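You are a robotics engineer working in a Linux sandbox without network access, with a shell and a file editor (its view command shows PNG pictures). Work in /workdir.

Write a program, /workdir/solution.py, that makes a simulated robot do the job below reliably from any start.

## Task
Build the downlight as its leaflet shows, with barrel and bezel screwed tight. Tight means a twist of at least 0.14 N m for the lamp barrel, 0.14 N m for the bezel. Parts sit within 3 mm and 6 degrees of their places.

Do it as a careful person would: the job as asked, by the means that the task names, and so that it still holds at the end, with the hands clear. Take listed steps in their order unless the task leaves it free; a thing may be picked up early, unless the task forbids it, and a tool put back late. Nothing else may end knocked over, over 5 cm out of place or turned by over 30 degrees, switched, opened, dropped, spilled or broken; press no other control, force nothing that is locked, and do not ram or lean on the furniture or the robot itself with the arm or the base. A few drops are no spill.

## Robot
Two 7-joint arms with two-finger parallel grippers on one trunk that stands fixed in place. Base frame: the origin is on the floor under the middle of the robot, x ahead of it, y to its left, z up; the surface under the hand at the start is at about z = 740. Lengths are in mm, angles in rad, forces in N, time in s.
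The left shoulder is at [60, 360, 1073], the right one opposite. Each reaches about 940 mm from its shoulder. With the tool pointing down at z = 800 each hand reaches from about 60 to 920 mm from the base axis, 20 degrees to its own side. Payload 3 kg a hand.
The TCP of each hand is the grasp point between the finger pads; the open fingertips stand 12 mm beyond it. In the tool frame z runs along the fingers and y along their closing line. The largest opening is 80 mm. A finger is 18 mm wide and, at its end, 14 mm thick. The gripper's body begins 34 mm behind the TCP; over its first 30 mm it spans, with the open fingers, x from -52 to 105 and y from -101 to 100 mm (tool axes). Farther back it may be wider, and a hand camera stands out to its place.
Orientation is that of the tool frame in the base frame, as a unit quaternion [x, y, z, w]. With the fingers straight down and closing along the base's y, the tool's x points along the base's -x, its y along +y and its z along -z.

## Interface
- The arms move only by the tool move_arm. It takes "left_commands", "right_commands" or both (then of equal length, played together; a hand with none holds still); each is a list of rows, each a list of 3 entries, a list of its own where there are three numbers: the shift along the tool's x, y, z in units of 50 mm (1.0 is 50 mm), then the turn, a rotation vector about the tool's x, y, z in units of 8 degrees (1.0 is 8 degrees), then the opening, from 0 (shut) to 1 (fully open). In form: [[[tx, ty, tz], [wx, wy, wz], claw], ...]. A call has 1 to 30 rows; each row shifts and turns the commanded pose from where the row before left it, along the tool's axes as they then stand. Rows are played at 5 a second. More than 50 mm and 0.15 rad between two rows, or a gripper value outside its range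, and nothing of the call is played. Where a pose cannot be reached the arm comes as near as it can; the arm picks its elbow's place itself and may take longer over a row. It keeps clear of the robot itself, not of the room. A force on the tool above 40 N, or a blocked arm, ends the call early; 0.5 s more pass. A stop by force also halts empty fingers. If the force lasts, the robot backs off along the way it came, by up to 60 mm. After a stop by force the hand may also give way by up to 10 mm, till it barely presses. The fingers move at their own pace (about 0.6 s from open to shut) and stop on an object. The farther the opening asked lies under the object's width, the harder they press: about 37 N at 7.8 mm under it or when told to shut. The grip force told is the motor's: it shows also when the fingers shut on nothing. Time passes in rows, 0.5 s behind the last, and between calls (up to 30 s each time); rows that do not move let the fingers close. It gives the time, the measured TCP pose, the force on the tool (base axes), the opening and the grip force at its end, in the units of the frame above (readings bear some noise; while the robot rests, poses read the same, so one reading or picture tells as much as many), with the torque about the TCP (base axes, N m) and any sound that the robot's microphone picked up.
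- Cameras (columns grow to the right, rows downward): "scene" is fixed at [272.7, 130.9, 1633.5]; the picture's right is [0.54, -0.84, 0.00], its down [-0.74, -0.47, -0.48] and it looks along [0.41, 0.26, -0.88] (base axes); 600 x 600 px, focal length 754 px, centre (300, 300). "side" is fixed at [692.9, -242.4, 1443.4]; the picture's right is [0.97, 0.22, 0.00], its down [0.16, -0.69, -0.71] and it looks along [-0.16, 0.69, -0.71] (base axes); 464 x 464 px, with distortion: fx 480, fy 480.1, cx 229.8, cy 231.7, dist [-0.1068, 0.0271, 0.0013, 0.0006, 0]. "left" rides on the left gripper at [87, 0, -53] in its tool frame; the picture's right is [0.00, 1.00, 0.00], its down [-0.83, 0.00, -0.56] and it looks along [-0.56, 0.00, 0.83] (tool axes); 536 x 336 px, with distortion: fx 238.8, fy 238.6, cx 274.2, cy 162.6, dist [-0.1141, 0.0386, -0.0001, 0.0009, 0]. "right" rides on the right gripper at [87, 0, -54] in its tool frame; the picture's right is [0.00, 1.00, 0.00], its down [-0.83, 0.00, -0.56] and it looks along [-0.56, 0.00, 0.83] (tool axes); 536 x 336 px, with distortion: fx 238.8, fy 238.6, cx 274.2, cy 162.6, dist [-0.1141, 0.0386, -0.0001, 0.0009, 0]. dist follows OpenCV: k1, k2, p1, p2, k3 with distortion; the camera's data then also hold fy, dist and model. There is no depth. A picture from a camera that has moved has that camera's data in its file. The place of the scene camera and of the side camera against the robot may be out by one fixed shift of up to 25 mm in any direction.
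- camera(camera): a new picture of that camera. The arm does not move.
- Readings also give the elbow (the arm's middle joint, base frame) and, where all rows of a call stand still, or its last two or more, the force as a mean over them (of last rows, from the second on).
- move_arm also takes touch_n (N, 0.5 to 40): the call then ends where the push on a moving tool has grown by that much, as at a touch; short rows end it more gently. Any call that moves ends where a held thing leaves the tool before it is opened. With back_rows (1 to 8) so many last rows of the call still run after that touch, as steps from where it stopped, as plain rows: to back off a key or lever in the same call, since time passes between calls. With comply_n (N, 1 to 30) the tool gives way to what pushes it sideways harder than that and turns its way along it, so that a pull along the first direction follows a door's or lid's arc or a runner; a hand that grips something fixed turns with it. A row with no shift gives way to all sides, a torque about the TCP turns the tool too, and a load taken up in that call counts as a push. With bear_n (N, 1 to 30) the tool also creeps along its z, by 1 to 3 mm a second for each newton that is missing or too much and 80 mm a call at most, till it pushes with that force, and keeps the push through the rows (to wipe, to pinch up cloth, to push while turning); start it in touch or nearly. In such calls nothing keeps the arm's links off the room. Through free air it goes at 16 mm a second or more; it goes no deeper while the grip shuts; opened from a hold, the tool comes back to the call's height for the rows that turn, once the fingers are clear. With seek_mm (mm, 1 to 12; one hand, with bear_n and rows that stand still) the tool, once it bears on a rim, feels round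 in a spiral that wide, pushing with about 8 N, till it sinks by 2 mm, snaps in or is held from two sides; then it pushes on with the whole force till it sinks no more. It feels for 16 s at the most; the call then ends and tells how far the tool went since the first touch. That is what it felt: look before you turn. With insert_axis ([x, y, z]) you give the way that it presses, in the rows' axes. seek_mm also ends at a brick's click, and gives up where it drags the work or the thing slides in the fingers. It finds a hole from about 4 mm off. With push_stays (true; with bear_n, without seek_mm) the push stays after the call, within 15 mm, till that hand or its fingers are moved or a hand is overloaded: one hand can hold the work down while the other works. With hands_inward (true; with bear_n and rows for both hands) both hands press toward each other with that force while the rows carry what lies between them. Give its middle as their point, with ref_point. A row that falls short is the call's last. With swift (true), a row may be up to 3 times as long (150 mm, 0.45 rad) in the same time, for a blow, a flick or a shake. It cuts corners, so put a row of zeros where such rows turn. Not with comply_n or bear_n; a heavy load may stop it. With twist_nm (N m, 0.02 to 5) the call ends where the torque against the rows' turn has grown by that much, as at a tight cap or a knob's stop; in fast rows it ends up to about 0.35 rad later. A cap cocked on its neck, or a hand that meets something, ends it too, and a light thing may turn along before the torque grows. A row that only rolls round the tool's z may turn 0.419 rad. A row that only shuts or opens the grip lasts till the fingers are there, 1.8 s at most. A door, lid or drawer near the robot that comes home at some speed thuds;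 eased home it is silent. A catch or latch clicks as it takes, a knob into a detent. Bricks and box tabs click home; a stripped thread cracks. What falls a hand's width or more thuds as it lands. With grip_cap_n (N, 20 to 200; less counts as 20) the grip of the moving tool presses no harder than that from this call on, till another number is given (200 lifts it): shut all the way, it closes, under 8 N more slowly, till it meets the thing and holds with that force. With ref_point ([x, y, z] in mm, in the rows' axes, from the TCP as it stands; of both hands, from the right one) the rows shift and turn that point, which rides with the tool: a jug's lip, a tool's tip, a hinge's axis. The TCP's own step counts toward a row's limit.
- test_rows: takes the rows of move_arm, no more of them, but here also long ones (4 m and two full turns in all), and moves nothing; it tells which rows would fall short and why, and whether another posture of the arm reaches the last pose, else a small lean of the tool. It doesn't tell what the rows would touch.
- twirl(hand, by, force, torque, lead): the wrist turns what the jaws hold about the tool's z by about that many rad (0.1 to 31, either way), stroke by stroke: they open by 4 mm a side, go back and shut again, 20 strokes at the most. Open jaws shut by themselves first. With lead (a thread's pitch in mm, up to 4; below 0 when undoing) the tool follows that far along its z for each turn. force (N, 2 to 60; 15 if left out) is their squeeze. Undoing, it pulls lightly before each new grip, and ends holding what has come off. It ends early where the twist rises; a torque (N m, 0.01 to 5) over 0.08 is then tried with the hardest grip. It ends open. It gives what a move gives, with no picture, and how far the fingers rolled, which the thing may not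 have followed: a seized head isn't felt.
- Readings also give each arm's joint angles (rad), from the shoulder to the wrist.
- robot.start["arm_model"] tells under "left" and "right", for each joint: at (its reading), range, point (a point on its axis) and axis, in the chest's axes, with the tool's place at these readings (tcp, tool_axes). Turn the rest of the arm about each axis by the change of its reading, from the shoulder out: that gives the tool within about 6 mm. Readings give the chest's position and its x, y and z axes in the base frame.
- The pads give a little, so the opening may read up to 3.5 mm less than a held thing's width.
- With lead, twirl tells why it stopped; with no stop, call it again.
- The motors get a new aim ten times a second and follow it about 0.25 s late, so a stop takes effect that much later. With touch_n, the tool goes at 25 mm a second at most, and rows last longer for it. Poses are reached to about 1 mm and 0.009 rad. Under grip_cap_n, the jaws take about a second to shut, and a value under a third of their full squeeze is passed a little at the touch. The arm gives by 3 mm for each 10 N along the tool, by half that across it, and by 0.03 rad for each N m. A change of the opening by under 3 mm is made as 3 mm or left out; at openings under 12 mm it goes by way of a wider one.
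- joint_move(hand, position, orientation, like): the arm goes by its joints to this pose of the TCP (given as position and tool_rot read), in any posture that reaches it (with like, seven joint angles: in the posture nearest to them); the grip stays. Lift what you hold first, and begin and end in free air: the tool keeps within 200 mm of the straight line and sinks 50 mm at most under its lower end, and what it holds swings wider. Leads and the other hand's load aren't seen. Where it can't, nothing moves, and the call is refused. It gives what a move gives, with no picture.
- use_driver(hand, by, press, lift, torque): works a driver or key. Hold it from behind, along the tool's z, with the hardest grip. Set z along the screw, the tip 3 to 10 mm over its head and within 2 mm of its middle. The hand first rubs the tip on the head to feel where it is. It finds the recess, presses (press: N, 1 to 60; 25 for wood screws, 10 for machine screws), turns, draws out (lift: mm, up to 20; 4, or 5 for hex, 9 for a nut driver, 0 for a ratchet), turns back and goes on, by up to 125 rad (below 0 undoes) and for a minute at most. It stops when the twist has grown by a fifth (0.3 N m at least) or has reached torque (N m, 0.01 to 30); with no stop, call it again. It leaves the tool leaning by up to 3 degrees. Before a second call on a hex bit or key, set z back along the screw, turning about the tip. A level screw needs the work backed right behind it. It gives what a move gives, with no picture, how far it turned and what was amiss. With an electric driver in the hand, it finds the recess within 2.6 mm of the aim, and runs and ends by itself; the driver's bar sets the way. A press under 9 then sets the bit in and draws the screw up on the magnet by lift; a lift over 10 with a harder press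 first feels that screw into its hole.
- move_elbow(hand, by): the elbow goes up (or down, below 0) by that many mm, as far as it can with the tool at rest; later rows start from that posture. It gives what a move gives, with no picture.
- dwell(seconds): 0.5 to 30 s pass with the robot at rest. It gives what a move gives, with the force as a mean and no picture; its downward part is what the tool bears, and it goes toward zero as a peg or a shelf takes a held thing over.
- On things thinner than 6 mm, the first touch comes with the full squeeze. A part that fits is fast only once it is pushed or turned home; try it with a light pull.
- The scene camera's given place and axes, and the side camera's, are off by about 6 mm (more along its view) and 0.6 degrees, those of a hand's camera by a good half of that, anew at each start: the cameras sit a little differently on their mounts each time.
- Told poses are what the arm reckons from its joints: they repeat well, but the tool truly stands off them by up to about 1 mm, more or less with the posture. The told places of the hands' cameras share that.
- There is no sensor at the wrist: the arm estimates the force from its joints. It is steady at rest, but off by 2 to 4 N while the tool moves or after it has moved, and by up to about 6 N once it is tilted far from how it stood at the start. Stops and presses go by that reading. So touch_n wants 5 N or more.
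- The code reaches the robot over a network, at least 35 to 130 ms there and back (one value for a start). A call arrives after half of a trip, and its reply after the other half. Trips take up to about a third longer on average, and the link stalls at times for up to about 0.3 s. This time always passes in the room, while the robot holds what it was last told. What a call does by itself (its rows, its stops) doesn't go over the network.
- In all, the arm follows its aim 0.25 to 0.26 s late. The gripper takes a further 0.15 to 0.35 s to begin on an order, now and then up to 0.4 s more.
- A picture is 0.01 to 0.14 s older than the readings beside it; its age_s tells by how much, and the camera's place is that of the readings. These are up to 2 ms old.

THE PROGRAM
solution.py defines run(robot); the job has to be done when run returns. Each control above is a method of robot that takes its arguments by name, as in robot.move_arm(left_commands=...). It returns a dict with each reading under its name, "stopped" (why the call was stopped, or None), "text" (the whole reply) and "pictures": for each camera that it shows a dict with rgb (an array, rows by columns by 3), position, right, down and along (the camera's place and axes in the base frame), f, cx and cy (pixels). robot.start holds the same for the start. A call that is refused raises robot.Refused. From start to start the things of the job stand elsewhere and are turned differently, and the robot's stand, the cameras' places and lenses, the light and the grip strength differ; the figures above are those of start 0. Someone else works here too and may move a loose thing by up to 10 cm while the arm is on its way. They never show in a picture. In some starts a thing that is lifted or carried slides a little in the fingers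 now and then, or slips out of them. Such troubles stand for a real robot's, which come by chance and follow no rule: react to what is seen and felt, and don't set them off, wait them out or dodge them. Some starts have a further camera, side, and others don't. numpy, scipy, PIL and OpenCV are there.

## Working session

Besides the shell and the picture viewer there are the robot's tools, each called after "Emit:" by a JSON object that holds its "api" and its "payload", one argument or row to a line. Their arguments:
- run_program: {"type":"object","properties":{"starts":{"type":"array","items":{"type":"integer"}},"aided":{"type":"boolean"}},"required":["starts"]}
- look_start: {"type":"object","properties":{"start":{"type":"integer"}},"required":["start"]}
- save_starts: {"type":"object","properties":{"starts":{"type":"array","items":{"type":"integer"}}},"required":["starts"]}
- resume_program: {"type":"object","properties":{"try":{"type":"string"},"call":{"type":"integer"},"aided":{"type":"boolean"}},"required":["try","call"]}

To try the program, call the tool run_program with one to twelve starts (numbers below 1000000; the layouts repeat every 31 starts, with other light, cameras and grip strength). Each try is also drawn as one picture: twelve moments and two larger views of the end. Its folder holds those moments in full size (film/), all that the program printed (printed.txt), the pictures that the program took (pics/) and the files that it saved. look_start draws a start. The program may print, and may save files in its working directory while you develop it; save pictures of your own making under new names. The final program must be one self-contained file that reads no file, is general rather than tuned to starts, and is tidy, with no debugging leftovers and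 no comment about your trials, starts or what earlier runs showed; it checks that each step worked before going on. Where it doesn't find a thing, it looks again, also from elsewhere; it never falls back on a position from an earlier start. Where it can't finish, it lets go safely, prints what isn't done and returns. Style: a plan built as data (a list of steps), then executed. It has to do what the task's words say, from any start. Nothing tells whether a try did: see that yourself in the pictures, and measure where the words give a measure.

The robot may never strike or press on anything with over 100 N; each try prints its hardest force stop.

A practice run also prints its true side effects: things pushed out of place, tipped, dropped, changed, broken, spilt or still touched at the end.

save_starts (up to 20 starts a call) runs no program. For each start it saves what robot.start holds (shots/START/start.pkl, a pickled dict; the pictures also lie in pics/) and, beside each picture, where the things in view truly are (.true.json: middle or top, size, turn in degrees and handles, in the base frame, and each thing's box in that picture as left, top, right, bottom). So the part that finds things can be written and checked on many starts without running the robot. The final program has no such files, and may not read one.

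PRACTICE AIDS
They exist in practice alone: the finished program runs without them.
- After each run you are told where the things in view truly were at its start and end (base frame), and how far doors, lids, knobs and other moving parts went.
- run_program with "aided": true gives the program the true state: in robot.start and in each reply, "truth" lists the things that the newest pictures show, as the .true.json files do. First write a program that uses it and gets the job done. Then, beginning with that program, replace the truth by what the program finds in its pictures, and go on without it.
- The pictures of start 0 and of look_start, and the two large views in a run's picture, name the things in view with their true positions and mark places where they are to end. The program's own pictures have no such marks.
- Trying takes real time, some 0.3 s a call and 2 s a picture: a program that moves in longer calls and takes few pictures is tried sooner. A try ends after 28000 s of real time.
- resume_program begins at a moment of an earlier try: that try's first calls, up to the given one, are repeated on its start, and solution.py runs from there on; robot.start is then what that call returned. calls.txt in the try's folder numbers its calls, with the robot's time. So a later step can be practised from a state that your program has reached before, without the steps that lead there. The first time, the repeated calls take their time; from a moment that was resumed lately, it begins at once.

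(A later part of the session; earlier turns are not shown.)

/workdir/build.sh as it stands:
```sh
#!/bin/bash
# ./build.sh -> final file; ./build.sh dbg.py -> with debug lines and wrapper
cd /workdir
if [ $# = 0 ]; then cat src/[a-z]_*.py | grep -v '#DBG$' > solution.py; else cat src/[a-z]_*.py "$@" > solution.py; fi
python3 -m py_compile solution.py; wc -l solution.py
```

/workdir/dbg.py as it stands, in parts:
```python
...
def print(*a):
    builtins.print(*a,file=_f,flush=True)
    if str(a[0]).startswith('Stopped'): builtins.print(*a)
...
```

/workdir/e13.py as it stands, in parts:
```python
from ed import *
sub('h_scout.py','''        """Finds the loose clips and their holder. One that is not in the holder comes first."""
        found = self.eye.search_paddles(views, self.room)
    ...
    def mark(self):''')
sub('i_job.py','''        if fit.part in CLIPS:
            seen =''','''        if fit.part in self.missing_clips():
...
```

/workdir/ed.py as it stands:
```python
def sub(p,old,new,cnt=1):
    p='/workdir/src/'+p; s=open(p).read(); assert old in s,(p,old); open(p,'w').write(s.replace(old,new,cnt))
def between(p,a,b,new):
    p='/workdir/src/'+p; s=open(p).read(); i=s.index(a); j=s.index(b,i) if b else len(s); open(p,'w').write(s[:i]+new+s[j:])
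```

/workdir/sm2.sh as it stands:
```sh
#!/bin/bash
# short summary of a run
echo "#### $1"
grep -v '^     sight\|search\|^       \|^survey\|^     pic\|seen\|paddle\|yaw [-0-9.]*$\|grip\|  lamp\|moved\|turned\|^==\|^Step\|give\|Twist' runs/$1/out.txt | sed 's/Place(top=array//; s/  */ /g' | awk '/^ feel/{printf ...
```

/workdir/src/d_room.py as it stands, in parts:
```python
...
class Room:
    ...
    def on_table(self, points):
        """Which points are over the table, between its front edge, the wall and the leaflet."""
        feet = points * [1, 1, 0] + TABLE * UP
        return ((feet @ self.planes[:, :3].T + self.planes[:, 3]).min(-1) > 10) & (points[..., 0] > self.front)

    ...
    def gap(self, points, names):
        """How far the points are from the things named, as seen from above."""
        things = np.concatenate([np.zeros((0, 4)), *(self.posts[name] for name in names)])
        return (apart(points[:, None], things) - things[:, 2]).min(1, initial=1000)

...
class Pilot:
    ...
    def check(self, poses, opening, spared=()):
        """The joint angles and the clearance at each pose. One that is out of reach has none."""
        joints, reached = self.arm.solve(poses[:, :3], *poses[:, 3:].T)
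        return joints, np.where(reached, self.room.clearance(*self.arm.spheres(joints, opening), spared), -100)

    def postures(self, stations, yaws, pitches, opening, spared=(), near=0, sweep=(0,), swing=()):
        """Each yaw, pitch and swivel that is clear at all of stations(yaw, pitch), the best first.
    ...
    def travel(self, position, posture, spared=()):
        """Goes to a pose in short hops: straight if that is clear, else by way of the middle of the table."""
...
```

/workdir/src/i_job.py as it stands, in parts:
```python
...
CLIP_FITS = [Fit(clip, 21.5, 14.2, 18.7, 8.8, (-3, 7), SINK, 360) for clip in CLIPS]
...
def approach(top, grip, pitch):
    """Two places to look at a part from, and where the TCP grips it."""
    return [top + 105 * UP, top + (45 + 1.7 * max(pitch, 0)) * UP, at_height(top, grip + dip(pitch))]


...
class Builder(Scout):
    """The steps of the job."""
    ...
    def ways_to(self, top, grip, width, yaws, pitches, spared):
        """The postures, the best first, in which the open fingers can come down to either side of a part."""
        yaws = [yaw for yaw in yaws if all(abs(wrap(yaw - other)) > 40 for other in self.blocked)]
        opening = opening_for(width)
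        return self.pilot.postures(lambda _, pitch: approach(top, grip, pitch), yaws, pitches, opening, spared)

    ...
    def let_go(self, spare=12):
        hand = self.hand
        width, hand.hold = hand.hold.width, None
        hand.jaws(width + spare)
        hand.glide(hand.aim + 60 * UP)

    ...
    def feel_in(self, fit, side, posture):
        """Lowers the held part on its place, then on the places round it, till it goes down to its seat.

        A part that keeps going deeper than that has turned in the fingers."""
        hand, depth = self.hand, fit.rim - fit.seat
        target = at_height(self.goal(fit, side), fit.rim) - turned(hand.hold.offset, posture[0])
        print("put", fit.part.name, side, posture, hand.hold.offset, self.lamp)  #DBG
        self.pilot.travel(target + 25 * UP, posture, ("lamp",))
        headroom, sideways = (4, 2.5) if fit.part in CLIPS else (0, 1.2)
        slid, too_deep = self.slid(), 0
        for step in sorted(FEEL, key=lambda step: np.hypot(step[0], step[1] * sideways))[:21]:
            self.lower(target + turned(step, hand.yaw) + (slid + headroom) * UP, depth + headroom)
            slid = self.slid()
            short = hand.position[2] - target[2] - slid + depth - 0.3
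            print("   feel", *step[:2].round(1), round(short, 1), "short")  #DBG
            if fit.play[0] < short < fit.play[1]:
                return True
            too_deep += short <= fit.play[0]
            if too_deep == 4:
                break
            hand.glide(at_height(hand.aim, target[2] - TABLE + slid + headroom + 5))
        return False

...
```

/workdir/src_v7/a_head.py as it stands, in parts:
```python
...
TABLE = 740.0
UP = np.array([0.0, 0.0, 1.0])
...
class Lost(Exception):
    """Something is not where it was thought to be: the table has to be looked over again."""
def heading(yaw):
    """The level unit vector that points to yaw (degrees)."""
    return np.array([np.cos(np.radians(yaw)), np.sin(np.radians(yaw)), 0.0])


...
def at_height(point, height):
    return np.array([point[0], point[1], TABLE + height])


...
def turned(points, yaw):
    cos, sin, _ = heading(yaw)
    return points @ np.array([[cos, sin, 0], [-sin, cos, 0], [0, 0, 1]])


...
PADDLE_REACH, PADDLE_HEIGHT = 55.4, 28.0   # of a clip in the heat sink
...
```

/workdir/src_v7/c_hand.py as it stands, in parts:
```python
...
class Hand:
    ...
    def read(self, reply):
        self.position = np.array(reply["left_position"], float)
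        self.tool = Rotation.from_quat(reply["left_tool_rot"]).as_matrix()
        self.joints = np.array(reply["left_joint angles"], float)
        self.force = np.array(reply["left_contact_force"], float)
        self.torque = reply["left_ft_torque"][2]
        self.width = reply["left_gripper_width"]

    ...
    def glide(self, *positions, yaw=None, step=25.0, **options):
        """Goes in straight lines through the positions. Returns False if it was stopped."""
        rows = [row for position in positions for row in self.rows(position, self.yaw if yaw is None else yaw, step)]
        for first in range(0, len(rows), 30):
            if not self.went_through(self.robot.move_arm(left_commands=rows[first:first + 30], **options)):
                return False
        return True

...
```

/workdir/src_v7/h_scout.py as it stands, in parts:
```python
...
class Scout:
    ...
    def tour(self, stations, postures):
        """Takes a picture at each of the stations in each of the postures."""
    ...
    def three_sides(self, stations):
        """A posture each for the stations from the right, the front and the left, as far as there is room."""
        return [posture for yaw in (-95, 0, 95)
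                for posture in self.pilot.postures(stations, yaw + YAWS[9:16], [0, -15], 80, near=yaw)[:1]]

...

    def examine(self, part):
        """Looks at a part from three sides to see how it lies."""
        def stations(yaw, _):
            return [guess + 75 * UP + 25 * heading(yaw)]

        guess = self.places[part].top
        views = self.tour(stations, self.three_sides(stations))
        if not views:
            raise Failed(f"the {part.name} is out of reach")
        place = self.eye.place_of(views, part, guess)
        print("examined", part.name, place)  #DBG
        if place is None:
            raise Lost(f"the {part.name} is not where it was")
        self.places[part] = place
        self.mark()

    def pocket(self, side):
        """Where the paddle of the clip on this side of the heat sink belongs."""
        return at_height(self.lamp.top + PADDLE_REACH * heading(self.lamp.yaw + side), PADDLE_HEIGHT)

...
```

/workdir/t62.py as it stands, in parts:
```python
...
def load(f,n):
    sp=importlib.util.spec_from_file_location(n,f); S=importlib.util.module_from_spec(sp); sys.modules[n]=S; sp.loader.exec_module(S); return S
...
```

```bash
cd /workdir && python3 - <<'EOF'
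from PIL import Image
import glob
fs=sorted(glob.glob('runs/060_start136/pics/*_left.png'))
print([f.split('/')[-1][:3] for f in fs[-10:]])
ims=[Image.open(f) for f in fs[-6:]]
W=Image.new('RGB',(536*3,336*2))
for i,im in enumerate(ims): W.paste(im,(536*(i%3),336*(i//3)))
W.save('pics/v.png')
EOF
cat > t69.py <<'EOF'
import sys,pickle,numpy as np,types,os
src=''.join(open(f'src/{f}').read() for f in sorted(os.listdir('src')) if f.endswith('.py'))
S=types.ModuleType('S'); sys.modules['S']=S; exec(src,S.__dict__)
np.set_printoptions(suppress=True,precision=1,linewidth=200)
start=pickle.load(open('shots/136/start.pkl','rb'))
class R: pass
r=R(); r.start=start
b=S.Builder(r); room=b.room; room.wall,room.back,room.front=544.,862.75,428.
sl=np.tan(np.radians(13)); off=room.back-sl*(room.wall-285); lf=np.r_[np.array([-1,sl])/np.hypot(1,sl)*np.cos(S.LEAFLET_LEAN),np.sin(S.LEAFLET_LEAN)]
room.planes=np.array([[0,-1,0,room.wall],[*lf,-lf@[off,0,S.TABLE]-8]])
top=np.array([834.,525,748])
if __name__=='__main__':
  for opening in (32,57):
    for pitch in (-50,-40,-30,-20,0,20,30,40,50,60):
        row=[]
        for yaw in range(-180,181,15):
            best=-100
            for sw in S.SWIVELS:
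                poses=np.array([[*st,yaw,pitch,sw] for st in S.approach(top,13.5,pitch)])
                best=max(best,b.pilot.check(poses,opening)[1].min())
            row.append('%4d'%best)
        print(opening,'%3d'%pitch,''.join(row))
EOF
python3 t69.py
```

```text
['151', '153', '179', '181', '187', '189', '200', '207', '210', '214']
32 -50  -83 -73 -57 -37 -15 -16 -15-100-100-100-100-100-100-100-100-100-100-100-100-100-100-100-100-100 -83
32 -40  -82 -80 -61 -42 -32 -35 -34-100-100-100-100-100-100-100-100-100-100-100-100-100-100-100-100-100 -83
32 -30  -83 -76 -64 -47 -48 -52 -52-100-100-100-100-100-100-100-100-100-100-100-100-100-100-100-100 -97-100
32 -20  -83 -78 -68 -53 -62 -68 -69-100-100-100-100-100-100-100-100-100-100-100-100-100-100 -93 -97-100-100
32   0  -83 -85 -80 -70 -83 -92 -94 -92 -83 -70 -80 -85 -83 -85 -80 -70 -54 -34 -33 -34 -54 -70-100-100-100
32  20 -100-100-100-100-100-100-100-100-100 -93 -97 -93 -83 -78 -68 -53 -33 -13 -12-100-100-100-100-100-100
32  30 -100-100-100-100-100-100-100-100-100-100-100 -97 -83 -76 -64 -47 -26  -3   0-100-100-100-100-100-100
32  40 -100-100-100-100-100-100-100-100-100-100-100-100 -82 -75 -61 -42 -20 -17 -17-100-100-100-100-100-100
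32  50 -100-100-100-100-100-100-100-100-100-100-100-100 -83 -73 -57 -37 -37 -37 -37-100-100-100-100-100-100
32  60 -100-100-100-100-100-100-100-100-100-100-100-100 -83-100-100-100 -56 -56 -56-100-100-100-100-100-100
57 -50  -83 -73 -57 -37 -15 -16 -15-100-100-100-100-100-100-100-100-100-100-100-100-100-100-100-100-100 -83
57 -40  -82 -80 -61 -42 -32 -35 -34-100-100-100-100-100-100-100-100-100-100-100-100-100-100-100-100-100 -83
57 -30  -83 -76 -64 -47 -48 -52 -52-100-100-100-100-100-100-100-100-100-100-100-100-100-100-100-100 -97-100
57 -20  -83 -78 -68 -53 -62 -68 -69-100-100-100-100-100-100-100-100-100-100-100-100-100-100 -93 -97-100-100
57   0  -83 -85 -80 -70 -83 -92 -94 -92 -83 -70 -80 -85 -83 -85 -80 -70 -54 -34 -33 -34 -54 -70-100-100-100
57  20 -100-100-100-100-100-100-100-100-100 -93 -97 -93 -83 -78 -68 -53 -33 -13 -12-100-100-100-100-100-100
57  30 -100-100-100-100-100-100-100-100-100-100-100 -97 -83 -76 -64 -47 -26  -3   0-100-100-100-100-100-100
57  40 -100-100-100-100-100-100-100-100-100-100-100-100 -82 -75 -61 -42 -20 -17 -17-100-100-100-100-100-100
57  50 -100-100-100-100-100-100-100-100-100-100-100-100 -83 -73 -57 -37 -37 -37 -37-100-100-100-100-100-100
57  60 -100-100-100-100-100-100-100-100-100-100-100-100 -83-100-100-100 -56 -56 -56-100-100-100-100-100-100
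```

View /workdir/pics/v.png

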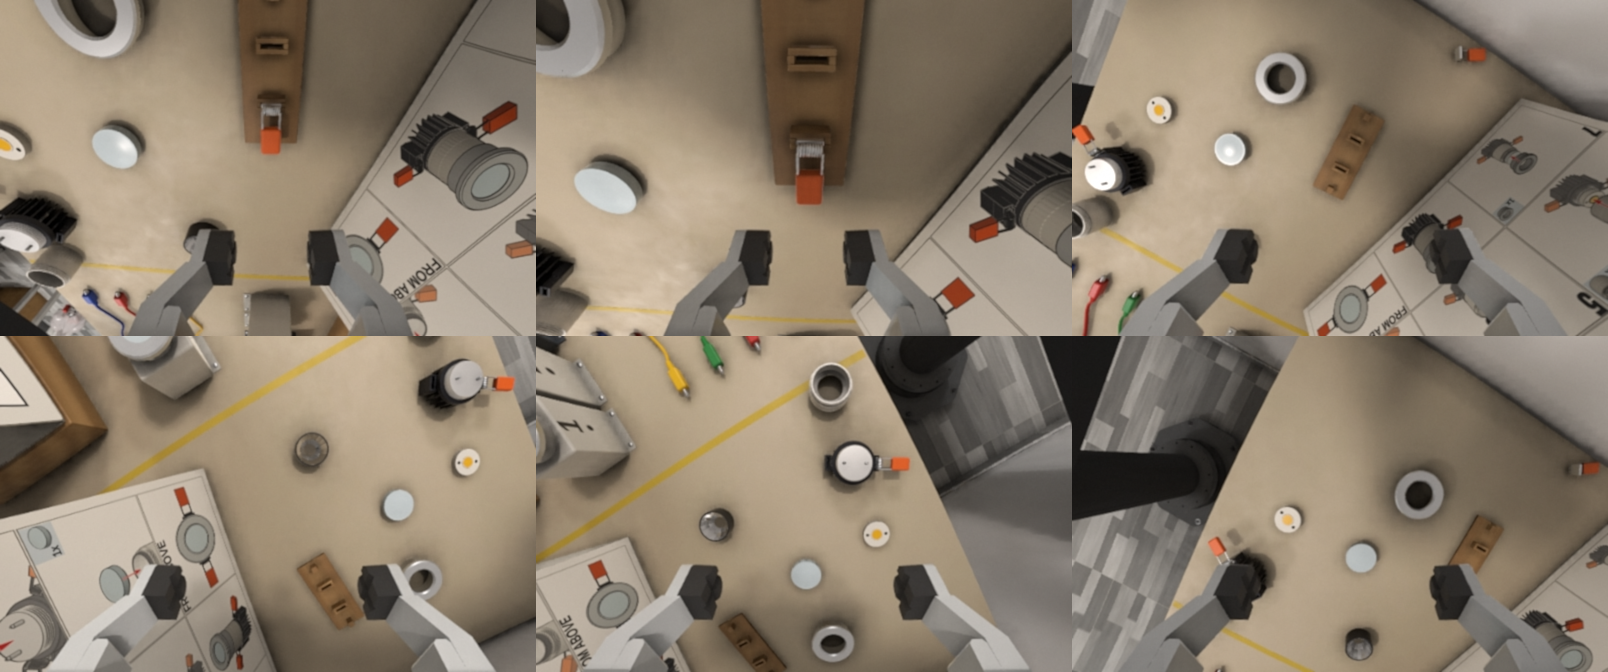

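```bash
cd /workdir && cat > t70.py <<'EOF'
from t69 import *
b.hand.yaw=0
print('x across: ',list(range(440,881,40)))
for y in (530,520,510,500,490,480,470,450,430,300):
    row=[]
    for x in range(440,881,40):
        guess=np.array([x,y,748.])
        if not room.on_table(guess[None])[0]: row.append('  --   '); continue
        n=[len(b.three_sides(lambda yaw,_:[guess+75*S.UP+a*S.heading(yaw)])) for a in (25,-30)]
        w=b.ways_to(guess,13.5,35,S.YAWS,S.PITCHES,())
        row.append('%d%d/%-3d '%(*n,len(np.unique(w[:,0]))))
    print(y,''.join(row))
EOF
time python3 t70.py
```

```text
x across:  [440, 480, 520, 560, 600, 640, 680, 720, 760, 800, 840, 880]
530 00/0   00/0   00/0   00/0   00/0   00/0   00/0   00/0   00/0   00/0   00/0   00/0   
520 00/0   00/0   00/0   00/1   00/1   00/1   00/1   00/1   00/1   00/1   00/0   00/0   
510 01/0   01/1   01/1   01/3   01/3   01/3   01/3   01/3   01/3   01/3   01/0   00/0   
500 01/0   01/3   01/3   01/3   01/3   01/3   01/3   01/3   01/3   01/3   01/0   00/0   
490 01/3   01/3   01/3   01/3   01/5   01/5   01/5   01/5   01/5   01/5   01/1   00/0   
480 21/4   21/5   21/5   21/5   21/5   21/5   21/5   21/5   21/5   21/5   01/2   00/0   
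470 22/10  22/12  22/13  22/14  22/14  22/14  22/14  22/14  22/13  22/12  22/4   12/0   
450 32/15  32/18  32/18  32/18  32/18  32/18  32/18  32/18  32/17  32/17  32/6   12/0   
430 33/24  33/24  33/25  33/25  33/25  33/25  33/25  33/24  33/23  33/23  33/14    --   
300 33/25  33/25  33/25  33/25  33/25  33/25  33/24  33/24  33/24  33/21  33/5     --   
real	0m45.443s
user	0m45.203s
sys	0m0.424s
```

```bash
cd /workdir && cat > t71.py <<'EOF'
import re,glob,numpy as np
wrap=lambda a,p=360:(a+p/2)%p-p/2
rows=[]
for f in sorted(glob.glob('runs/0[3-5]*/out.txt')):
    if f[5:8]<'033': continue
    cur=None; table=False
    for l in open(f):
        if l.startswith('examined') and 'clip' in l: table='height=20' not in l
        if l.startswith('put '):
            m=re.match(r'put (\w+ clip) (\d+) \[\s*(\S+)\s+(\S+).*yaw=([-\d.]+)',l); cur=None
            if m:
                inward=abs(wrap(float(m[3])-float(m[5])-int(m[2])))>90
                cur=dict(run=f[5:-8],inward=inward,pitch=float(m[4]),table=table,feel=[]); rows.append(cur); table=False
        elif cur and l.startswith('   feel'):
            cur['feel'].append(tuple(map(float,l.split()[1:4])))
from collections import Counter
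for inward in (True,False):
  for table in (False,True):
    sel=[r for r in rows if r['inward']==inward and r['table']==table and r['feel']]
    c=Counter((r['feel'][-1][:2] if -3<r['feel'][-1][2]<7 else 'fail') for r in sel)
    print('inward',inward,'table',table,len(sel),c.most_common())
for r in rows:
    if any(s<=-3 for *_,s in r['feel']) or len(r['feel'])>8:
        sg=1 if r['inward'] else -1
        print(r['run'],'in' if r['inward'] else 'out','T' if r['table'] else 'H',r['pitch'],'deep',sorted({sg*a+0 for a,b,s in r['feel'] if s<=-3}),'caught',sorted({sg*a+0 for a,b,s in r['feel'] if s>=7 and b==0}),'ok',[(sg*a,b) for a,b,s in r['feel'] if -3<s<7],len(r['feel']))
EOF
python3 t71.py
```

```text
inward True table False 20 [((0.9, 0.0), 9), ((0.0, 0.0), 8), ('fail', 2), ((1.8, 0.0), 1)]
inward True table True 7 [((0.0, 0.0), 3), ((0.9, 0.0), 2), ((1.8, 0.0), 1), ('fail', 1)]
inward False table False 26 [((0.0, 0.0), 20), ((-0.9, 0.0), 4), ('fail', 1), ((0.0, 0.9), 1)]
inward False table True 4 [((0.0, 0.0), 3), ((-0.9, 0.0), 1)]
040_start24 out H 0.0 deep [-2.7, -1.8, -0.9, 0.0, 0.9, 1.8, 2.7] caught [] ok [] 21
054_start124 in H 0.0 deep [-1.8, -0.9, 0.9] caught [-0.9, 0.0, 0.9, 1.8] ok [] 10
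055_start130 in H 0.0 deep [-2.7, -1.8, -0.9] caught [-0.9, 0.0, 0.9, 1.8, 2.7] ok [] 14
055_start130 in T -16.0 deep [-2.7, -1.8] caught [-0.9, 0.0, 0.9, 1.8, 2.7] ok [] 15
```

```bash
cd /workdir && python3 - <<'EOF'
from ed import *
between('h_scout.py','    def examine(self, part):','        if not views:','''    def examine(self, part):
        """Looks at a part from three sides to see how it lies, from farther back if there is no room over it."""
        def stations(yaw, _):
            return [guess + 75 * UP + ahead * heading(yaw)]

        guess, views = self.places[part].top, []
        for ahead in (25, -30, -70):
            if len(views) < 2:
                views += self.tour(stations, self.three_sides(stations))
''')
sub('i_job.py','''        A part that keeps going deeper than that has turned in the fingers."""
        hand, depth = self.hand, fit.rim - fit.seat
        target = at_height(self.goal(fit, side), fit.rim) - turned(hand.hold.offset, posture[0])
''','''        A clip goes in a little nearer to the axis than it comes to rest, and if it goes too deep it has passed outside
        its pocket. A part that keeps going too deep has turned in the fingers."""
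        hand, goal, depth = self.hand, self.goal(fit, side), fit.rim - fit.seat
        inward = (self.lamp.top - goal) * [1, 1, 0] / PADDLE_REACH
        target = at_height(goal + 0.9 * inward, fit.rim) - turned(hand.hold.offset, posture[0])
''')
sub('i_job.py','''            too_deep += short <= fit.play[0]
''','''            if short <= fit.play[0]:
                target, too_deep = target + 1.8 * inward, too_deep + 1
''')
EOF
./build.sh dbg.py; sed -n '/def feel_in/,/return False/p' src/i_job.py
```

```text
1757 solution.py
    def feel_in(self, fit, side, posture):
        """Lowers the held part on its place, then on the places round it, till it goes down to its seat.

        A clip goes in a little nearer to the axis than it comes to rest, and if it goes too deep it has passed outside
        its pocket. A part that keeps going too deep has turned in the fingers."""
        hand, goal, depth = self.hand, self.goal(fit, side), fit.rim - fit.seat
        inward = (self.lamp.top - goal) * [1, 1, 0] / PADDLE_REACH
        target = at_height(goal + 0.9 * inward, fit.rim) - turned(hand.hold.offset, posture[0])
        print("put", fit.part.name, side, posture, hand.hold.offset, self.lamp)  #DBG
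        self.pilot.travel(target + 25 * UP, posture, ("lamp",))
        headroom, sideways = (4, 2.5) if fit.part in CLIPS else (0, 1.2)
        slid, too_deep = self.slid(), 0
        for step in sorted(FEEL, key=lambda step: np.hypot(step[0], step[1] * sideways))[:21]:
            self.lower(target + turned(step, hand.yaw) + (slid + headroom) * UP, depth + headroom)
            slid = self.slid()
            short = hand.position[2] - target[2] - slid + depth - 0.3
            print("   feel", *step[:2].round(1), round(short, 1), "short")  #DBG
            if fit.play[0] < short < fit.play[1]:
                return True
            if short <= fit.play[0]:
                target, too_deep = target + 1.8 * inward, too_deep + 1
            if too_deep == 4:
                break
            hand.glide(at_height(hand.aim, target[2] - TABLE + slid + headroom + 5))
        return False
```

```bash
cd /workdir && cat > exp_wall.py <<'EOF'


_set_in = Builder.set_in
_done = []


def _drop(self, fit):
    if fit is CLIP_FITS[1] and not _done:
        _done.append(1)
        hand, room = self.hand, self.room
        for back in (200, 150, 250, 300):
            spot = np.array([room.back - back, room.wall - 48, TABLE + 42])
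            if room.gap(spot[None], [n for n in room.posts if n != "tape"])[0] < 45:
                continue
            ps = self.pilot.postures(lambda *_: [spot, spot + 60 * UP], [75, 90, 105], [25], 30)
            if len(ps):
                self.pilot.travel(spot + 60 * UP, ps[0])
                hand.glide(spot)
                self.let_go(16)
                print("DROPPED", spot)
                raise Lost("dropped")
    return _set_in(self, fit)


Builder.set_in = _drop
PLAN = PLAN[:5]
EOF
./build.sh exp_wall.py dbg.py
```

```text
1783 solution.py
```

Emit:
{"api": "run_program", "payload": {
  "starts": [130,124,134,135,136,137],
  "aided": true
}}

```text
start 130: the program ran to its end; ended at 331 s after 300 calls; force stops 0; side effects: none; picture: runs/062_start130/film.png
truly, at the start (base frame, mm): heat sink middle [659.0, 207.0, 763.0], turned 32.0 degrees; led module middle [583.0, 387.0, 744.0], turned -53.0 degrees; spring clip middle [807.0, 320.0, 754.0], turned -120.0 degrees; spring clip middle [845.0, 386.0, 754.0], turned 60.0 degrees; reflector middle [642.0, 67.0, 750.0], turned 177.0 degrees; frosted lens middle [835.0, 81.0, 746.0], turned -151.0 degrees; lamp barrel middle [707.0, 332.0, 757.0], turned -127.0 degrees; bezel middle [788.0, 164.0, 750.0], turned 170.0 degrees; blue plug middle [588.0, -22.0, 746.0], turned 90.0 degrees; red plug middle [640.0, -22.0, 746.0], turned 90.0 degrees; green plug middle [692.0, -22.0, 746.0], turned 90.0 degrees
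truly, at the end (base frame, mm): heat sink middle [629.0, 272.0, 763.0], turned 89.0 degrees; led module middle [583.0, 387.0, 744.0], turned -53.0 degrees; spring clip middle [629.0, 319.0, 762.0], turned 89.0 degrees; spring clip middle [628.0, 226.0, 762.0], turned -91.0 degrees; reflector middle [642.0, 67.0, 750.0], turned 177.0 degrees; frosted lens middle [835.0, 81.0, 746.0], turned -151.0 degrees; lamp barrel middle [707.0, 332.0, 757.0], turned -127.0 degrees; bezel middle [788.0, 164.0, 750.0], turned 170.0 degrees; clip holder middle [826.0, 353.0, 748.0], turned -120.0 degrees; red plug middle [640.0, -22.0, 746.0], turned 90.0 degrees; blue plug middle [588.0, -22.0, 746.0], turned 90.0 degrees; green plug middle [692.0, -22.0, 746.0], turned 90.0 degrees; yellow plug middle [744.0, -22.0, 746.0], turned 90.0 degrees; downlight leaflet middle [1021.0, 229.0, 873.0], turned -91.0 degrees

start 124: the program ran to its end; ended at 344 s after 295 calls; force stops 0; side effects: none; picture: runs/062_start124/film.png
truly, at the start (base frame, mm): heat sink middle [665.0, 473.0, 763.0], turned 162.0 degrees; led module middle [472.0, 288.0, 744.0], turned 71.0 degrees; spring clip middle [652.0, 325.0, 754.0], turned -87.0 degrees; spring clip middle [649.0, 402.0, 754.0], turned 93.0 degrees; reflector middle [666.0, 232.0, 750.0], turned 140.0 degrees; frosted lens middle [565.0, 97.0, 746.0], turned -16.0 degrees; lamp barrel middle [508.0, 489.0, 757.0], turned 157.0 degrees; bezel middle [575.0, 291.0, 750.0], turned 90.0 degrees; blue plug middle [388.0, -22.0, 746.0], turned 90.0 degrees; red plug middle [440.0, -22.0, 746.0], turned 90.0 degrees; green plug middle [492.0, -22.0, 746.0], turned 90.0 degrees; yellow plug middle [544.0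, -22.0, 746.0], turned 90.0 degrees; clip holder middle [651.0, 363.0, 748.0], turned -87.0 degrees
truly, at the end (base frame, mm): heat sink middle [437.0, 375.0, 763.0], turned 60.0 degrees; led module middle [472.0, 288.0, 744.0], turned 71.0 degrees; spring clip middle [414.0, 334.0, 762.0], turned -120.0 degrees; spring clip middle [460.0, 415.0, 762.0], turned 60.0 degrees; reflector middle [666.0, 232.0, 750.0], turned 140.0 degrees; frosted lens middle [565.0, 97.0, 746.0], turned -16.0 degrees; lamp barrel middle [508.0, 489.0, 757.0], turned 157.0 degrees; bezel middle [575.0, 291.0, 750.0], turned 90.0 degrees; clip holder middle [651.0, 363.0, 748.0], turned -88.0 degrees; downlight leaflet middle [832.0, 265.0, 873.0], turned -91.0 degrees; brown mailer left inner wall middle [493.0, -577.0, 741.0], turned to 0.0 degrees (shut 90.0, open 0.0); socket lid middle [672.0, -555.0, 794.0], turned to -0.0 degrees (shut 0.0, open 115.0); red plug middle [440.0, -22.0, 746.0], turned 90.0 degrees; blue plug middle [388.0, -22.0, 746.0], turned 90.0 degrees; green plug middle [492.0, -22.0, 746.0], turned 90.0 degrees
truly, parts that move: socket lid turns from 0 (shut) to 115 (open) degrees: -0 at the start, -0 to -0 on the way, -0 at the end; brown mailer left inner wall turns from 90 (shut) to 0 (open) degrees: 0 at the start, 0 to 0 on the way, 0 at the end

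start 134: the program ran to its end; ended at 313 s after 267 calls; force stops 0; side effects: none; picture: runs/062_start134/film.png
truly, at the start (base frame, mm): heat sink middle [497.0, 58.0, 763.0], turned 55.0 degrees; led module middle [544.0, 311.0, 744.0], turned -106.0 degrees; spring clip middle [620.0, 335.0, 754.0], turned -100.0 degrees; spring clip middle [634.0, 411.0, 754.0], turned 80.0 degrees; reflector middle [410.0, 251.0, 750.0], turned 79.0 degrees; frosted lens middle [376.0, 466.0, 746.0], turned 139.0 degrees; lamp barrel middle [625.0, 500.0, 757.0], turned -176.0 degrees; bezel middle [564.0, 206.0, 750.0], turned 66.0 degrees; green plug middle [492.0, -22.0, 746.0], turned 90.0 degrees; red plug middle [440.0, -22.0, 746.0], turned 90.0 degrees; yellow plug middle [544.0, -22.0, 746.0], turned 90.0 degrees; blue plug middle [388.0, -22.0, 746.0], turned 90.0 degrees; clip holder middle [627.0, 373.0, 748.0], turned -100.0 degrees
truly, at the end (base frame, mm): heat sink middle [463.0, 150.0, 763.0], turned 150.0 degrees; led module middle [544.0, 311.0, 744.0], turned -106.0 degrees; spring clip middle [423.0, 174.0, 762.0], turned 150.0 degrees; spring clip middle [503.0, 127.0, 762.0], turned -30.0 degrees; reflector middle [410.0, 251.0, 750.0], turned 79.0 degrees; frosted lens middle [376.0, 466.0, 746.0], turned 139.0 degrees; lamp barrel middle [625.0, 500.0, 757.0], turned -176.0 degrees; bezel middle [564.0, 206.0, 750.0], turned 66.0 degrees; red plug middle [440.0, -22.0, 746.0], turned 90.0 degrees; green plug middle [492.0, -22.0, 746.0], turned 90.0 degrees; blue plug middle [388.0, -22.0, 746.0], turned 90.0 degrees; yellow plug middle [544.0, -22.0, 746.0], turned 90.0 degrees; clip holder middle [627.0,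 373.0, 748.0], turned -100.0 degrees; downlight leaflet middle [857.0, 273.0, 873.0], turned -81.0 degrees; brown mailer left inner wall middle [493.0, -577.0, 741.0], turned to 0.0 degrees (shut 90.0, open 0.0); socket lid middle [672.0, -555.0, 794.0], turned to -0.0 degrees (shut 0.0, open 115.0)
truly, parts that move: brown mailer left inner wall turns from 90 (shut) to 0 (open) degrees: 0 at the start, 0 to 0 on the way, 0 at the end; socket lid turns from 0 (shut) to 115 (open) degrees: -0 at the start, -0 to -0 on the way, -0 at the end

start 135: the program ran to its end; ended at 383 s after 297 calls; force stops 0; side effects: none; picture: runs/062_start135/film.png
truly, at the start (base frame, mm): heat sink middle [533.0, 62.0, 763.0], turned -13.0 degrees; led module middle [451.0, 468.0, 744.0], turned 159.0 degrees; spring clip middle [578.0, 409.0, 754.0], turned -116.0 degrees; spring clip middle [612.0, 478.0, 754.0], turned 64.0 degrees; reflector middle [398.0, 229.0, 750.0], turned -160.0 degrees; frosted lens middle [416.0, 311.0, 746.0], turned 179.0 degrees; lamp barrel middle [488.0, 291.0, 757.0], turned -27.0 degrees; bezel middle [585.0, 215.0, 750.0], turned 112.0 degrees; yellow plug middle [544.0, -22.0, 746.0], turned 90.0 degrees; clip holder middle [595.0, 444.0, 748.0], turned -116.0 degrees; green plug middle [492.0, -22.0, 746.0], turned 90.0 degrees; wiring chart middle [907.0, -215.0, 933.0], turned -90.0 degrees; red plug middle [440.0, -22.0, 746.0], turned 90.0 degrees; blue plug middle [388.0, -22.0, 746.0], turned 90.0 degrees
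truly, at the end (base frame, mm): heat sink middle [499.0, 160.0, 763.0], turned -59.0 degrees; led module middle [451.0, 468.0, 744.0], turned 159.0 degrees; spring clip middle [560.0, 519.0, 749.0], turned -169.0 degrees; spring clip middle [523.0, 120.0, 762.0], turned -59.0 degrees; reflector middle [398.0, 229.0, 750.0], turned -160.0 degrees; frosted lens middle [416.0, 311.0, 746.0], turned 179.0 degrees; lamp barrel middle [488.0, 291.0, 757.0], turned -27.0 degrees; bezel middle [585.0, 215.0, 750.0], turned 112.0 degrees; clip holder middle [595.0, 444.0, 748.0], turned -116.0 degrees; downlight leaflet middle [817.0, 286.0, 873.0], turned -93.0 degrees; brown mailer left inner wall middle [493.0, -577.0, 741.0], turned to 0.0 degrees (shut 90.0, open 0.0); socket lid middle [672.0, -555.0, 794.0], turned to -0.0 degrees (shut 0.0, open 115.0)
truly, parts that move: brown mailer left inner wall turns from 90 (shut) to 0 (open) degrees: 0 at the start, 0 to 0 on the way, 0 at the end; socket lid turns from 0 (shut) to 115 (open) degrees: -0 at the start, -0 to -0 on the way, -0 at the end
Stopped: the second clip is out of reach. Not done: put the second clip in.

start 136: the program ran to its end; ended at 297 s after 249 calls; force stops 0; side effects: none; picture: runs/062_start136/film.png
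truly, at the start (base frame, mm): heat sink middle [557.0, 193.0, 763.0], turned 91.0 degrees; led module middle [525.0, 271.0, 744.0], turned -24.0 degrees; spring clip middle [767.0, 305.0, 754.0], turned -87.0 degrees; spring clip middle [763.0, 381.0, 754.0], turned 93.0 degrees; reflector middle [698.0, 157.0, 750.0], turned 63.0 degrees; frosted lens middle [633.0, 274.0, 746.0], turned -128.0 degrees; lamp barrel middle [492.0, 85.0, 757.0], turned 132.0 degrees; bezel middle [652.0, 382.0, 750.0], turned -43.0 degrees; blue plug middle [488.0, -22.0, 746.0], turned 90.0 degrees; red plug middle [540.0, -22.0, 746.0], turned 90.0 degrees; green plug middle [592.0, -22.0, 746.0], turned 90.0 degrees; yellow plug middle [644.0, -22.0, 746.0], turned 90.0 degrees; clip holder middle [765.0, 343.0, 748.0], turned -87.0 degrees
truly, at the end (base frame, mm): heat sink middle [553.0, 175.0, 763.0], turned 151.0 degrees; led module middle [525.0, 271.0, 744.0], turned -24.0 degrees; spring clip middle [593.0, 152.0, 762.0], turned -29.0 degrees; spring clip middle [512.0, 197.0, 762.0], turned 151.0 degrees; reflector middle [698.0, 157.0, 750.0], turned 63.0 degrees; frosted lens middle [633.0, 274.0, 746.0], turned -128.0 degrees; lamp barrel middle [492.0, 85.0, 757.0], turned 132.0 degrees; bezel middle [652.0, 382.0, 750.0], turned -43.0 degrees; red plug middle [540.0, -22.0, 746.0], turned 90.0 degrees; green plug middle [592.0, -22.0, 746.0], turned 90.0 degrees; blue plug middle [488.0, -22.0, 746.0], turned 90.0 degrees; yellow plug middle [644.0, -22.0, 746.0], turned 90.0 degrees; clip holder middle [765.0, 343.0, 748.0], turned -87.0 degrees; downlight leaflet middle [967.0, 290.0, 873.0], turned -103.0 degrees

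start 137: the program ran to its end; ended at 294 s after 247 calls; force stops 0; side effects: none; picture: runs/062_start137/film.png
truly, at the start (base frame, mm): heat sink middle [668.0, 124.0, 763.0], turned -10.0 degrees; led module middle [555.0, 152.0, 744.0], turned 72.0 degrees; spring clip middle [683.0, 380.0, 754.0], turned -117.0 degrees; spring clip middle [718.0, 448.0, 754.0], turned 63.0 degrees; reflector middle [547.0, 221.0, 750.0], turned 72.0 degrees; frosted lens middle [587.0, 43.0, 746.0], turned -17.0 degrees; lamp barrel middle [689.0, 269.0, 757.0], turned -148.0 degrees; bezel middle [508.0, 314.0, 750.0], turned 3.0 degrees; blue plug middle [488.0, -22.0, 746.0], turned 90.0 degrees; red plug middle [540.0, -22.0, 746.0], turned 90.0 degrees; green plug middle [592.0, -22.0, 746.0], turned 90.0 degrees; clip holder middle [700.0, 414.0, 748.0], turned -117.0 degrees; yellow plug middle [644.0, -22.0, 746.0], turned 90.0 degrees
truly, at the end (base frame, mm): heat sink middle [669.0, 124.0, 763.0], turned -10.0 degrees; led module middle [555.0, 152.0, 744.0], turned 72.0 degrees; spring clip middle [715.0, 116.0, 762.0], turned -10.0 degrees; spring clip middle [623.0, 131.0, 762.0], turned 170.0 degrees; reflector middle [547.0, 221.0, 750.0], turned 72.0 degrees; frosted lens middle [587.0, 43.0, 746.0], turned -17.0 degrees; lamp barrel middle [689.0, 269.0, 757.0], turned -148.0 degrees; bezel middle [508.0, 314.0, 750.0], turned 3.0 degrees; yellow plug middle [644.0, -22.0, 746.0], turned 90.0 degrees; green plug middle [592.0, -22.0, 746.0], turned 90.0 degrees; red plug middle [540.0, -22.0, 746.0], turned 90.0 degrees; blue plug middle [488.0, -22.0, 746.0], turned 90.0 degrees; downlight leaflet middle [908.0,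 279.0, 873.0], turned -87.0 degrees; clip holder middle [701.0, 414.0, 748.0], turned -118.0 degrees
```

```bash
cd /workdir && for s in 130 124 134 135 136 137; do ./sm2.sh 062_start$s | grep -v '^room\|^mount\|^site\|^$\| lies' | cut -c1-260 | sed 's/lie=Lie(height=//'; done
```

```text
#### 062_start130
 Looking again: the heat sink is not where it was.
examined first clip ([802.85, 312.49, 761.41]), yaw=-120, 20, tilt=0, roll=0))
examined second clip ([850.05, 393.24, 762. ]), yaw=60, 20, tilt=0, roll=0))
take second clip [60. 10. -0.5] DROPPED [727.97 496. 782. ]
 Looking again: dropped.
 travel gap 9.5 None [677.63 445.31 830. 45. 0. -0.5 ]
examined second clip ([729.23, 498.19, 746.99]), yaw=117, 7.7, tilt=16, roll=0))
take second clip [117. 30. -0.9]  travel gap 4.5 None [729.23 498.19 851.99 117. 30. -0.9 ]
lay down [672.97 154. 740. ] [45. 30. -0.5]
 Looking again: the second clip does not go on as it is held.
examined second clip ([672.07, 153.1 , 748.51]), yaw=48, 7.7, tilt=16, roll=0))
take second clip [-132. -10. -0.5] put {0.0,0.0:1.1}The downlight is built.
#### 062_start124
take heat sink [90. 0. -0.5] 
take first clip [-88. 0. -0.5] put {0.0,0.0:10.1}{-0.9,0.0:11.2}{0.9,0.0:0.1}
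take second clip [-86. 0. -0.5] DROPPED [586. 496. 782.]
 Looking again: dropped.
 travel gap 8.6 None [533.37 446.18 824.49 45. 0. -0.5 ]
examined second clip ([583.64, 495.7 , 749.59]), yaw=111, 10.5, tilt=0, roll=90))
seize second clip 1 [111. 20. -0.5] 14.2 13.5
 travel gap 9.2 None [583.64 495.7 828.59 111. 20. -0.5 ]
lay down [481. 179. 740.] [105. 20. -1.3]
examined second clip ([480.44, 178.74, 751.07]), yaw=105, 10.5, tilt=0, roll=90))
seize second clip 0 [-165. 25. -0.5] 39.0 13.5
lay down [481. 179. 740.] [-90. -50. -0.5]
examined second clip ([469.61, 183.13, 748.14]), yaw=171, 7.7, tilt=16, roll=0))
take second clip [-9. 0. -0.5] put {0.0,0.0:1.7}The downlight is built.
#### 062_start134
take heat sink [ 0. 0. -0.5]  STOP move_arm stopped in row 3 (left hand): the held thing left the tool; the commanded pose is now the measured one time_s: 65.7 left_position: [496.8, 58.7, 805.6] lef
 Looking again: the heat sink slips out of the fingers.
 STOP move_arm stopped in row 2 (left hand): the held thing left the tool; the commanded pose is now the measured one time_s: 66.4 left_position: [496.6, 58.6, 829.7] lef
take heat sink [ 0. 0. -0.5] 
take first clip [80. 0. -0.5] put {0.0,0.0:0.0}
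take second clip [79. 0. -0.5] DROPPED [512.39 492. 782. ]
 Looking again: dropped.
 travel gap 9.0 None [504.79 478.41 830. 95. 0. -0.5 ]
examined second clip ([504.36, 507.33, 751.24]), yaw=102, 7.7, tilt=16, roll=0))
seize second clip 3 [90. 20. -0.5] 35.0 13.5
 travel gap 10.4 None [506.3 498.24 830.24 90. 20. -0.5 ]
lay down [432.39 350. 740. ] [-117. 20. -0.5]
examined second clip ([426.57, 337.08, 747.66]), yaw=-120, 7.7, tilt=16, roll=0))
take second clip [-120. 0. -0.5] put {0.0,0.0:0.8}The downlight is built.
#### 062_start135
take heat sink [ 0. 0. -0.5] 
take first clip [64. 20. -0.5]  travel gap 8.6 None [616.03 484.71 865. 64. 20. -0.5 ]
put {0.0,0.0:-0.2}
take second clip [64. 0. -0.5] DROPPED [518.29 492. 782. ]
 Looking again: dropped.
 travel gap 6.0 None [548.73 481.46 830. 95. 0. -0.5 ]
examined second clip ([551.52, 510.71, 750.52]), yaw=-174, 10.5, tilt=0, roll=-90))
 Looking again: the second clip is out of reach.
 travel gap 6.4 None [548.84 481.09 830. 95. 0. -0.5 ]
examined second clip ([551.63, 510.13, 750.97]), yaw=-174, 10.5, tilt=0, roll=-90))
 Looking again: the second clip is out of reach.
 travel gap 6.0 None [548.89 481.51 830. 95. 0. -0.5 ]
examined second clip ([551.58, 510.12, 750.81]), yaw=-174, 10.5, tilt=0, roll=-90))
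 Looking again: the second clip is out of reach.
 travel gap 6.0 None [548.84 481.47 830. 95. 0. -0.5 ]
examined second clip ([551.56, 509.16, 751.72]), yaw=-174, 10.5, tilt=0, roll=-90))
 Looking again: the second clip is out of reach.
 travel gap 6.0 None [548.68 481.5 830. 95. 0. -0.5 ]
examined second clip ([551.63, 510.78, 750.43]), yaw=-174, 10.5, tilt=0, roll=-90))
 Looking again: the second clip is out of reach.
 travel gap 6.5 None [548.92 480.94 830. 95. 0. -0.5 ]
examined second clip ([551.45, 509.61, 751.31]), yaw=-174, 10.5, tilt=0, roll=-90))
 Looking again: the second clip is out of reach.
 travel gap 5.9 None [548.8 481.6 830. 95. 0. -0.5]
examined second clip ([551.44, 509.97, 751.05]), yaw=-174, 10.5, tilt=0, roll=-90))
 Looking again: the second clip is out of reach.
Stopped: the second clip is out of reach. Not done: put the second clip in.
#### 062_start136
take heat sink [ 0. 0. -0.5] 
take first clip [-88. 0. -0.5] put {0.0,0.0:0.8}
take second clip [-86. 0. -0.5] DROPPED [662.34 496. 782. ]
 Looking again: dropped.
 travel gap 12.3 None [667.3 479.19 830. 95. 0. -0.5 ]
examined second clip ([666.84, 506.98, 752.08]), yaw=75, 7.7, tilt=16, roll=0))
seize second clip 1 [75. 20. -0.5] 14.2 14.082151066581787
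 travel gap 4.3 None [666.84 506.98 831.08 75. 20. -0.5 ]
lay down [532.34 379. 740. ] [ 0. 20. -0.5]
 travel gap 8.8 None [532.34 379. 839.08 0. 20. -0.5 ]
examined second clip ([536.1 , 380.85, 747.46]), yaw=0, 7.7, tilt=16, roll=0))
take second clip [ 0. 0. -0.5] put {0.0,0.0:0.1}The downlight is built.
#### 062_start137
take first clip [63. 0. -0.5] put  travel gap 7.5 None [ 722.29 115.09 805.6 -189.47 0. -0.5 ]
{0.0,0.0:-0.0}
take second clip [63. 10. -0.5] DROPPED [613.96 496. 782. ]
 Looking again: dropped.
 travel gap 14.5 None [575.69 440.33 830. 45. 0. -0.5 ]
examined second clip ([627.82, 491.57, 748.35]), yaw=57, 7.7, tilt=16, roll=0))
take second clip [57. 30. -0.9]  travel gap 2.1 None [627.82 491.57 853.35 57. 30. -0.9 ]
lay down [583.96 379. 740. ] [ 0. 30. -0.5]
 Looking again: the second clip does not go on as it is held.
examined second clip ([584.98, 378.34, 747.83]), yaw=0, 7.7, tilt=16, roll=0))
take second clip [ 0. 0. -0.5] put {0.0,0.0:0.3}The downlight is built.
```

```bash
cd /workdir && ./build.sh && awk 'length>120' solution.py; python3 lint.py | grep -v shadows; grep -c DBG solution.py; cp solution.py final_063.py
```

```text
1694 solution.py
once: ['numpy', 'run']
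0
```

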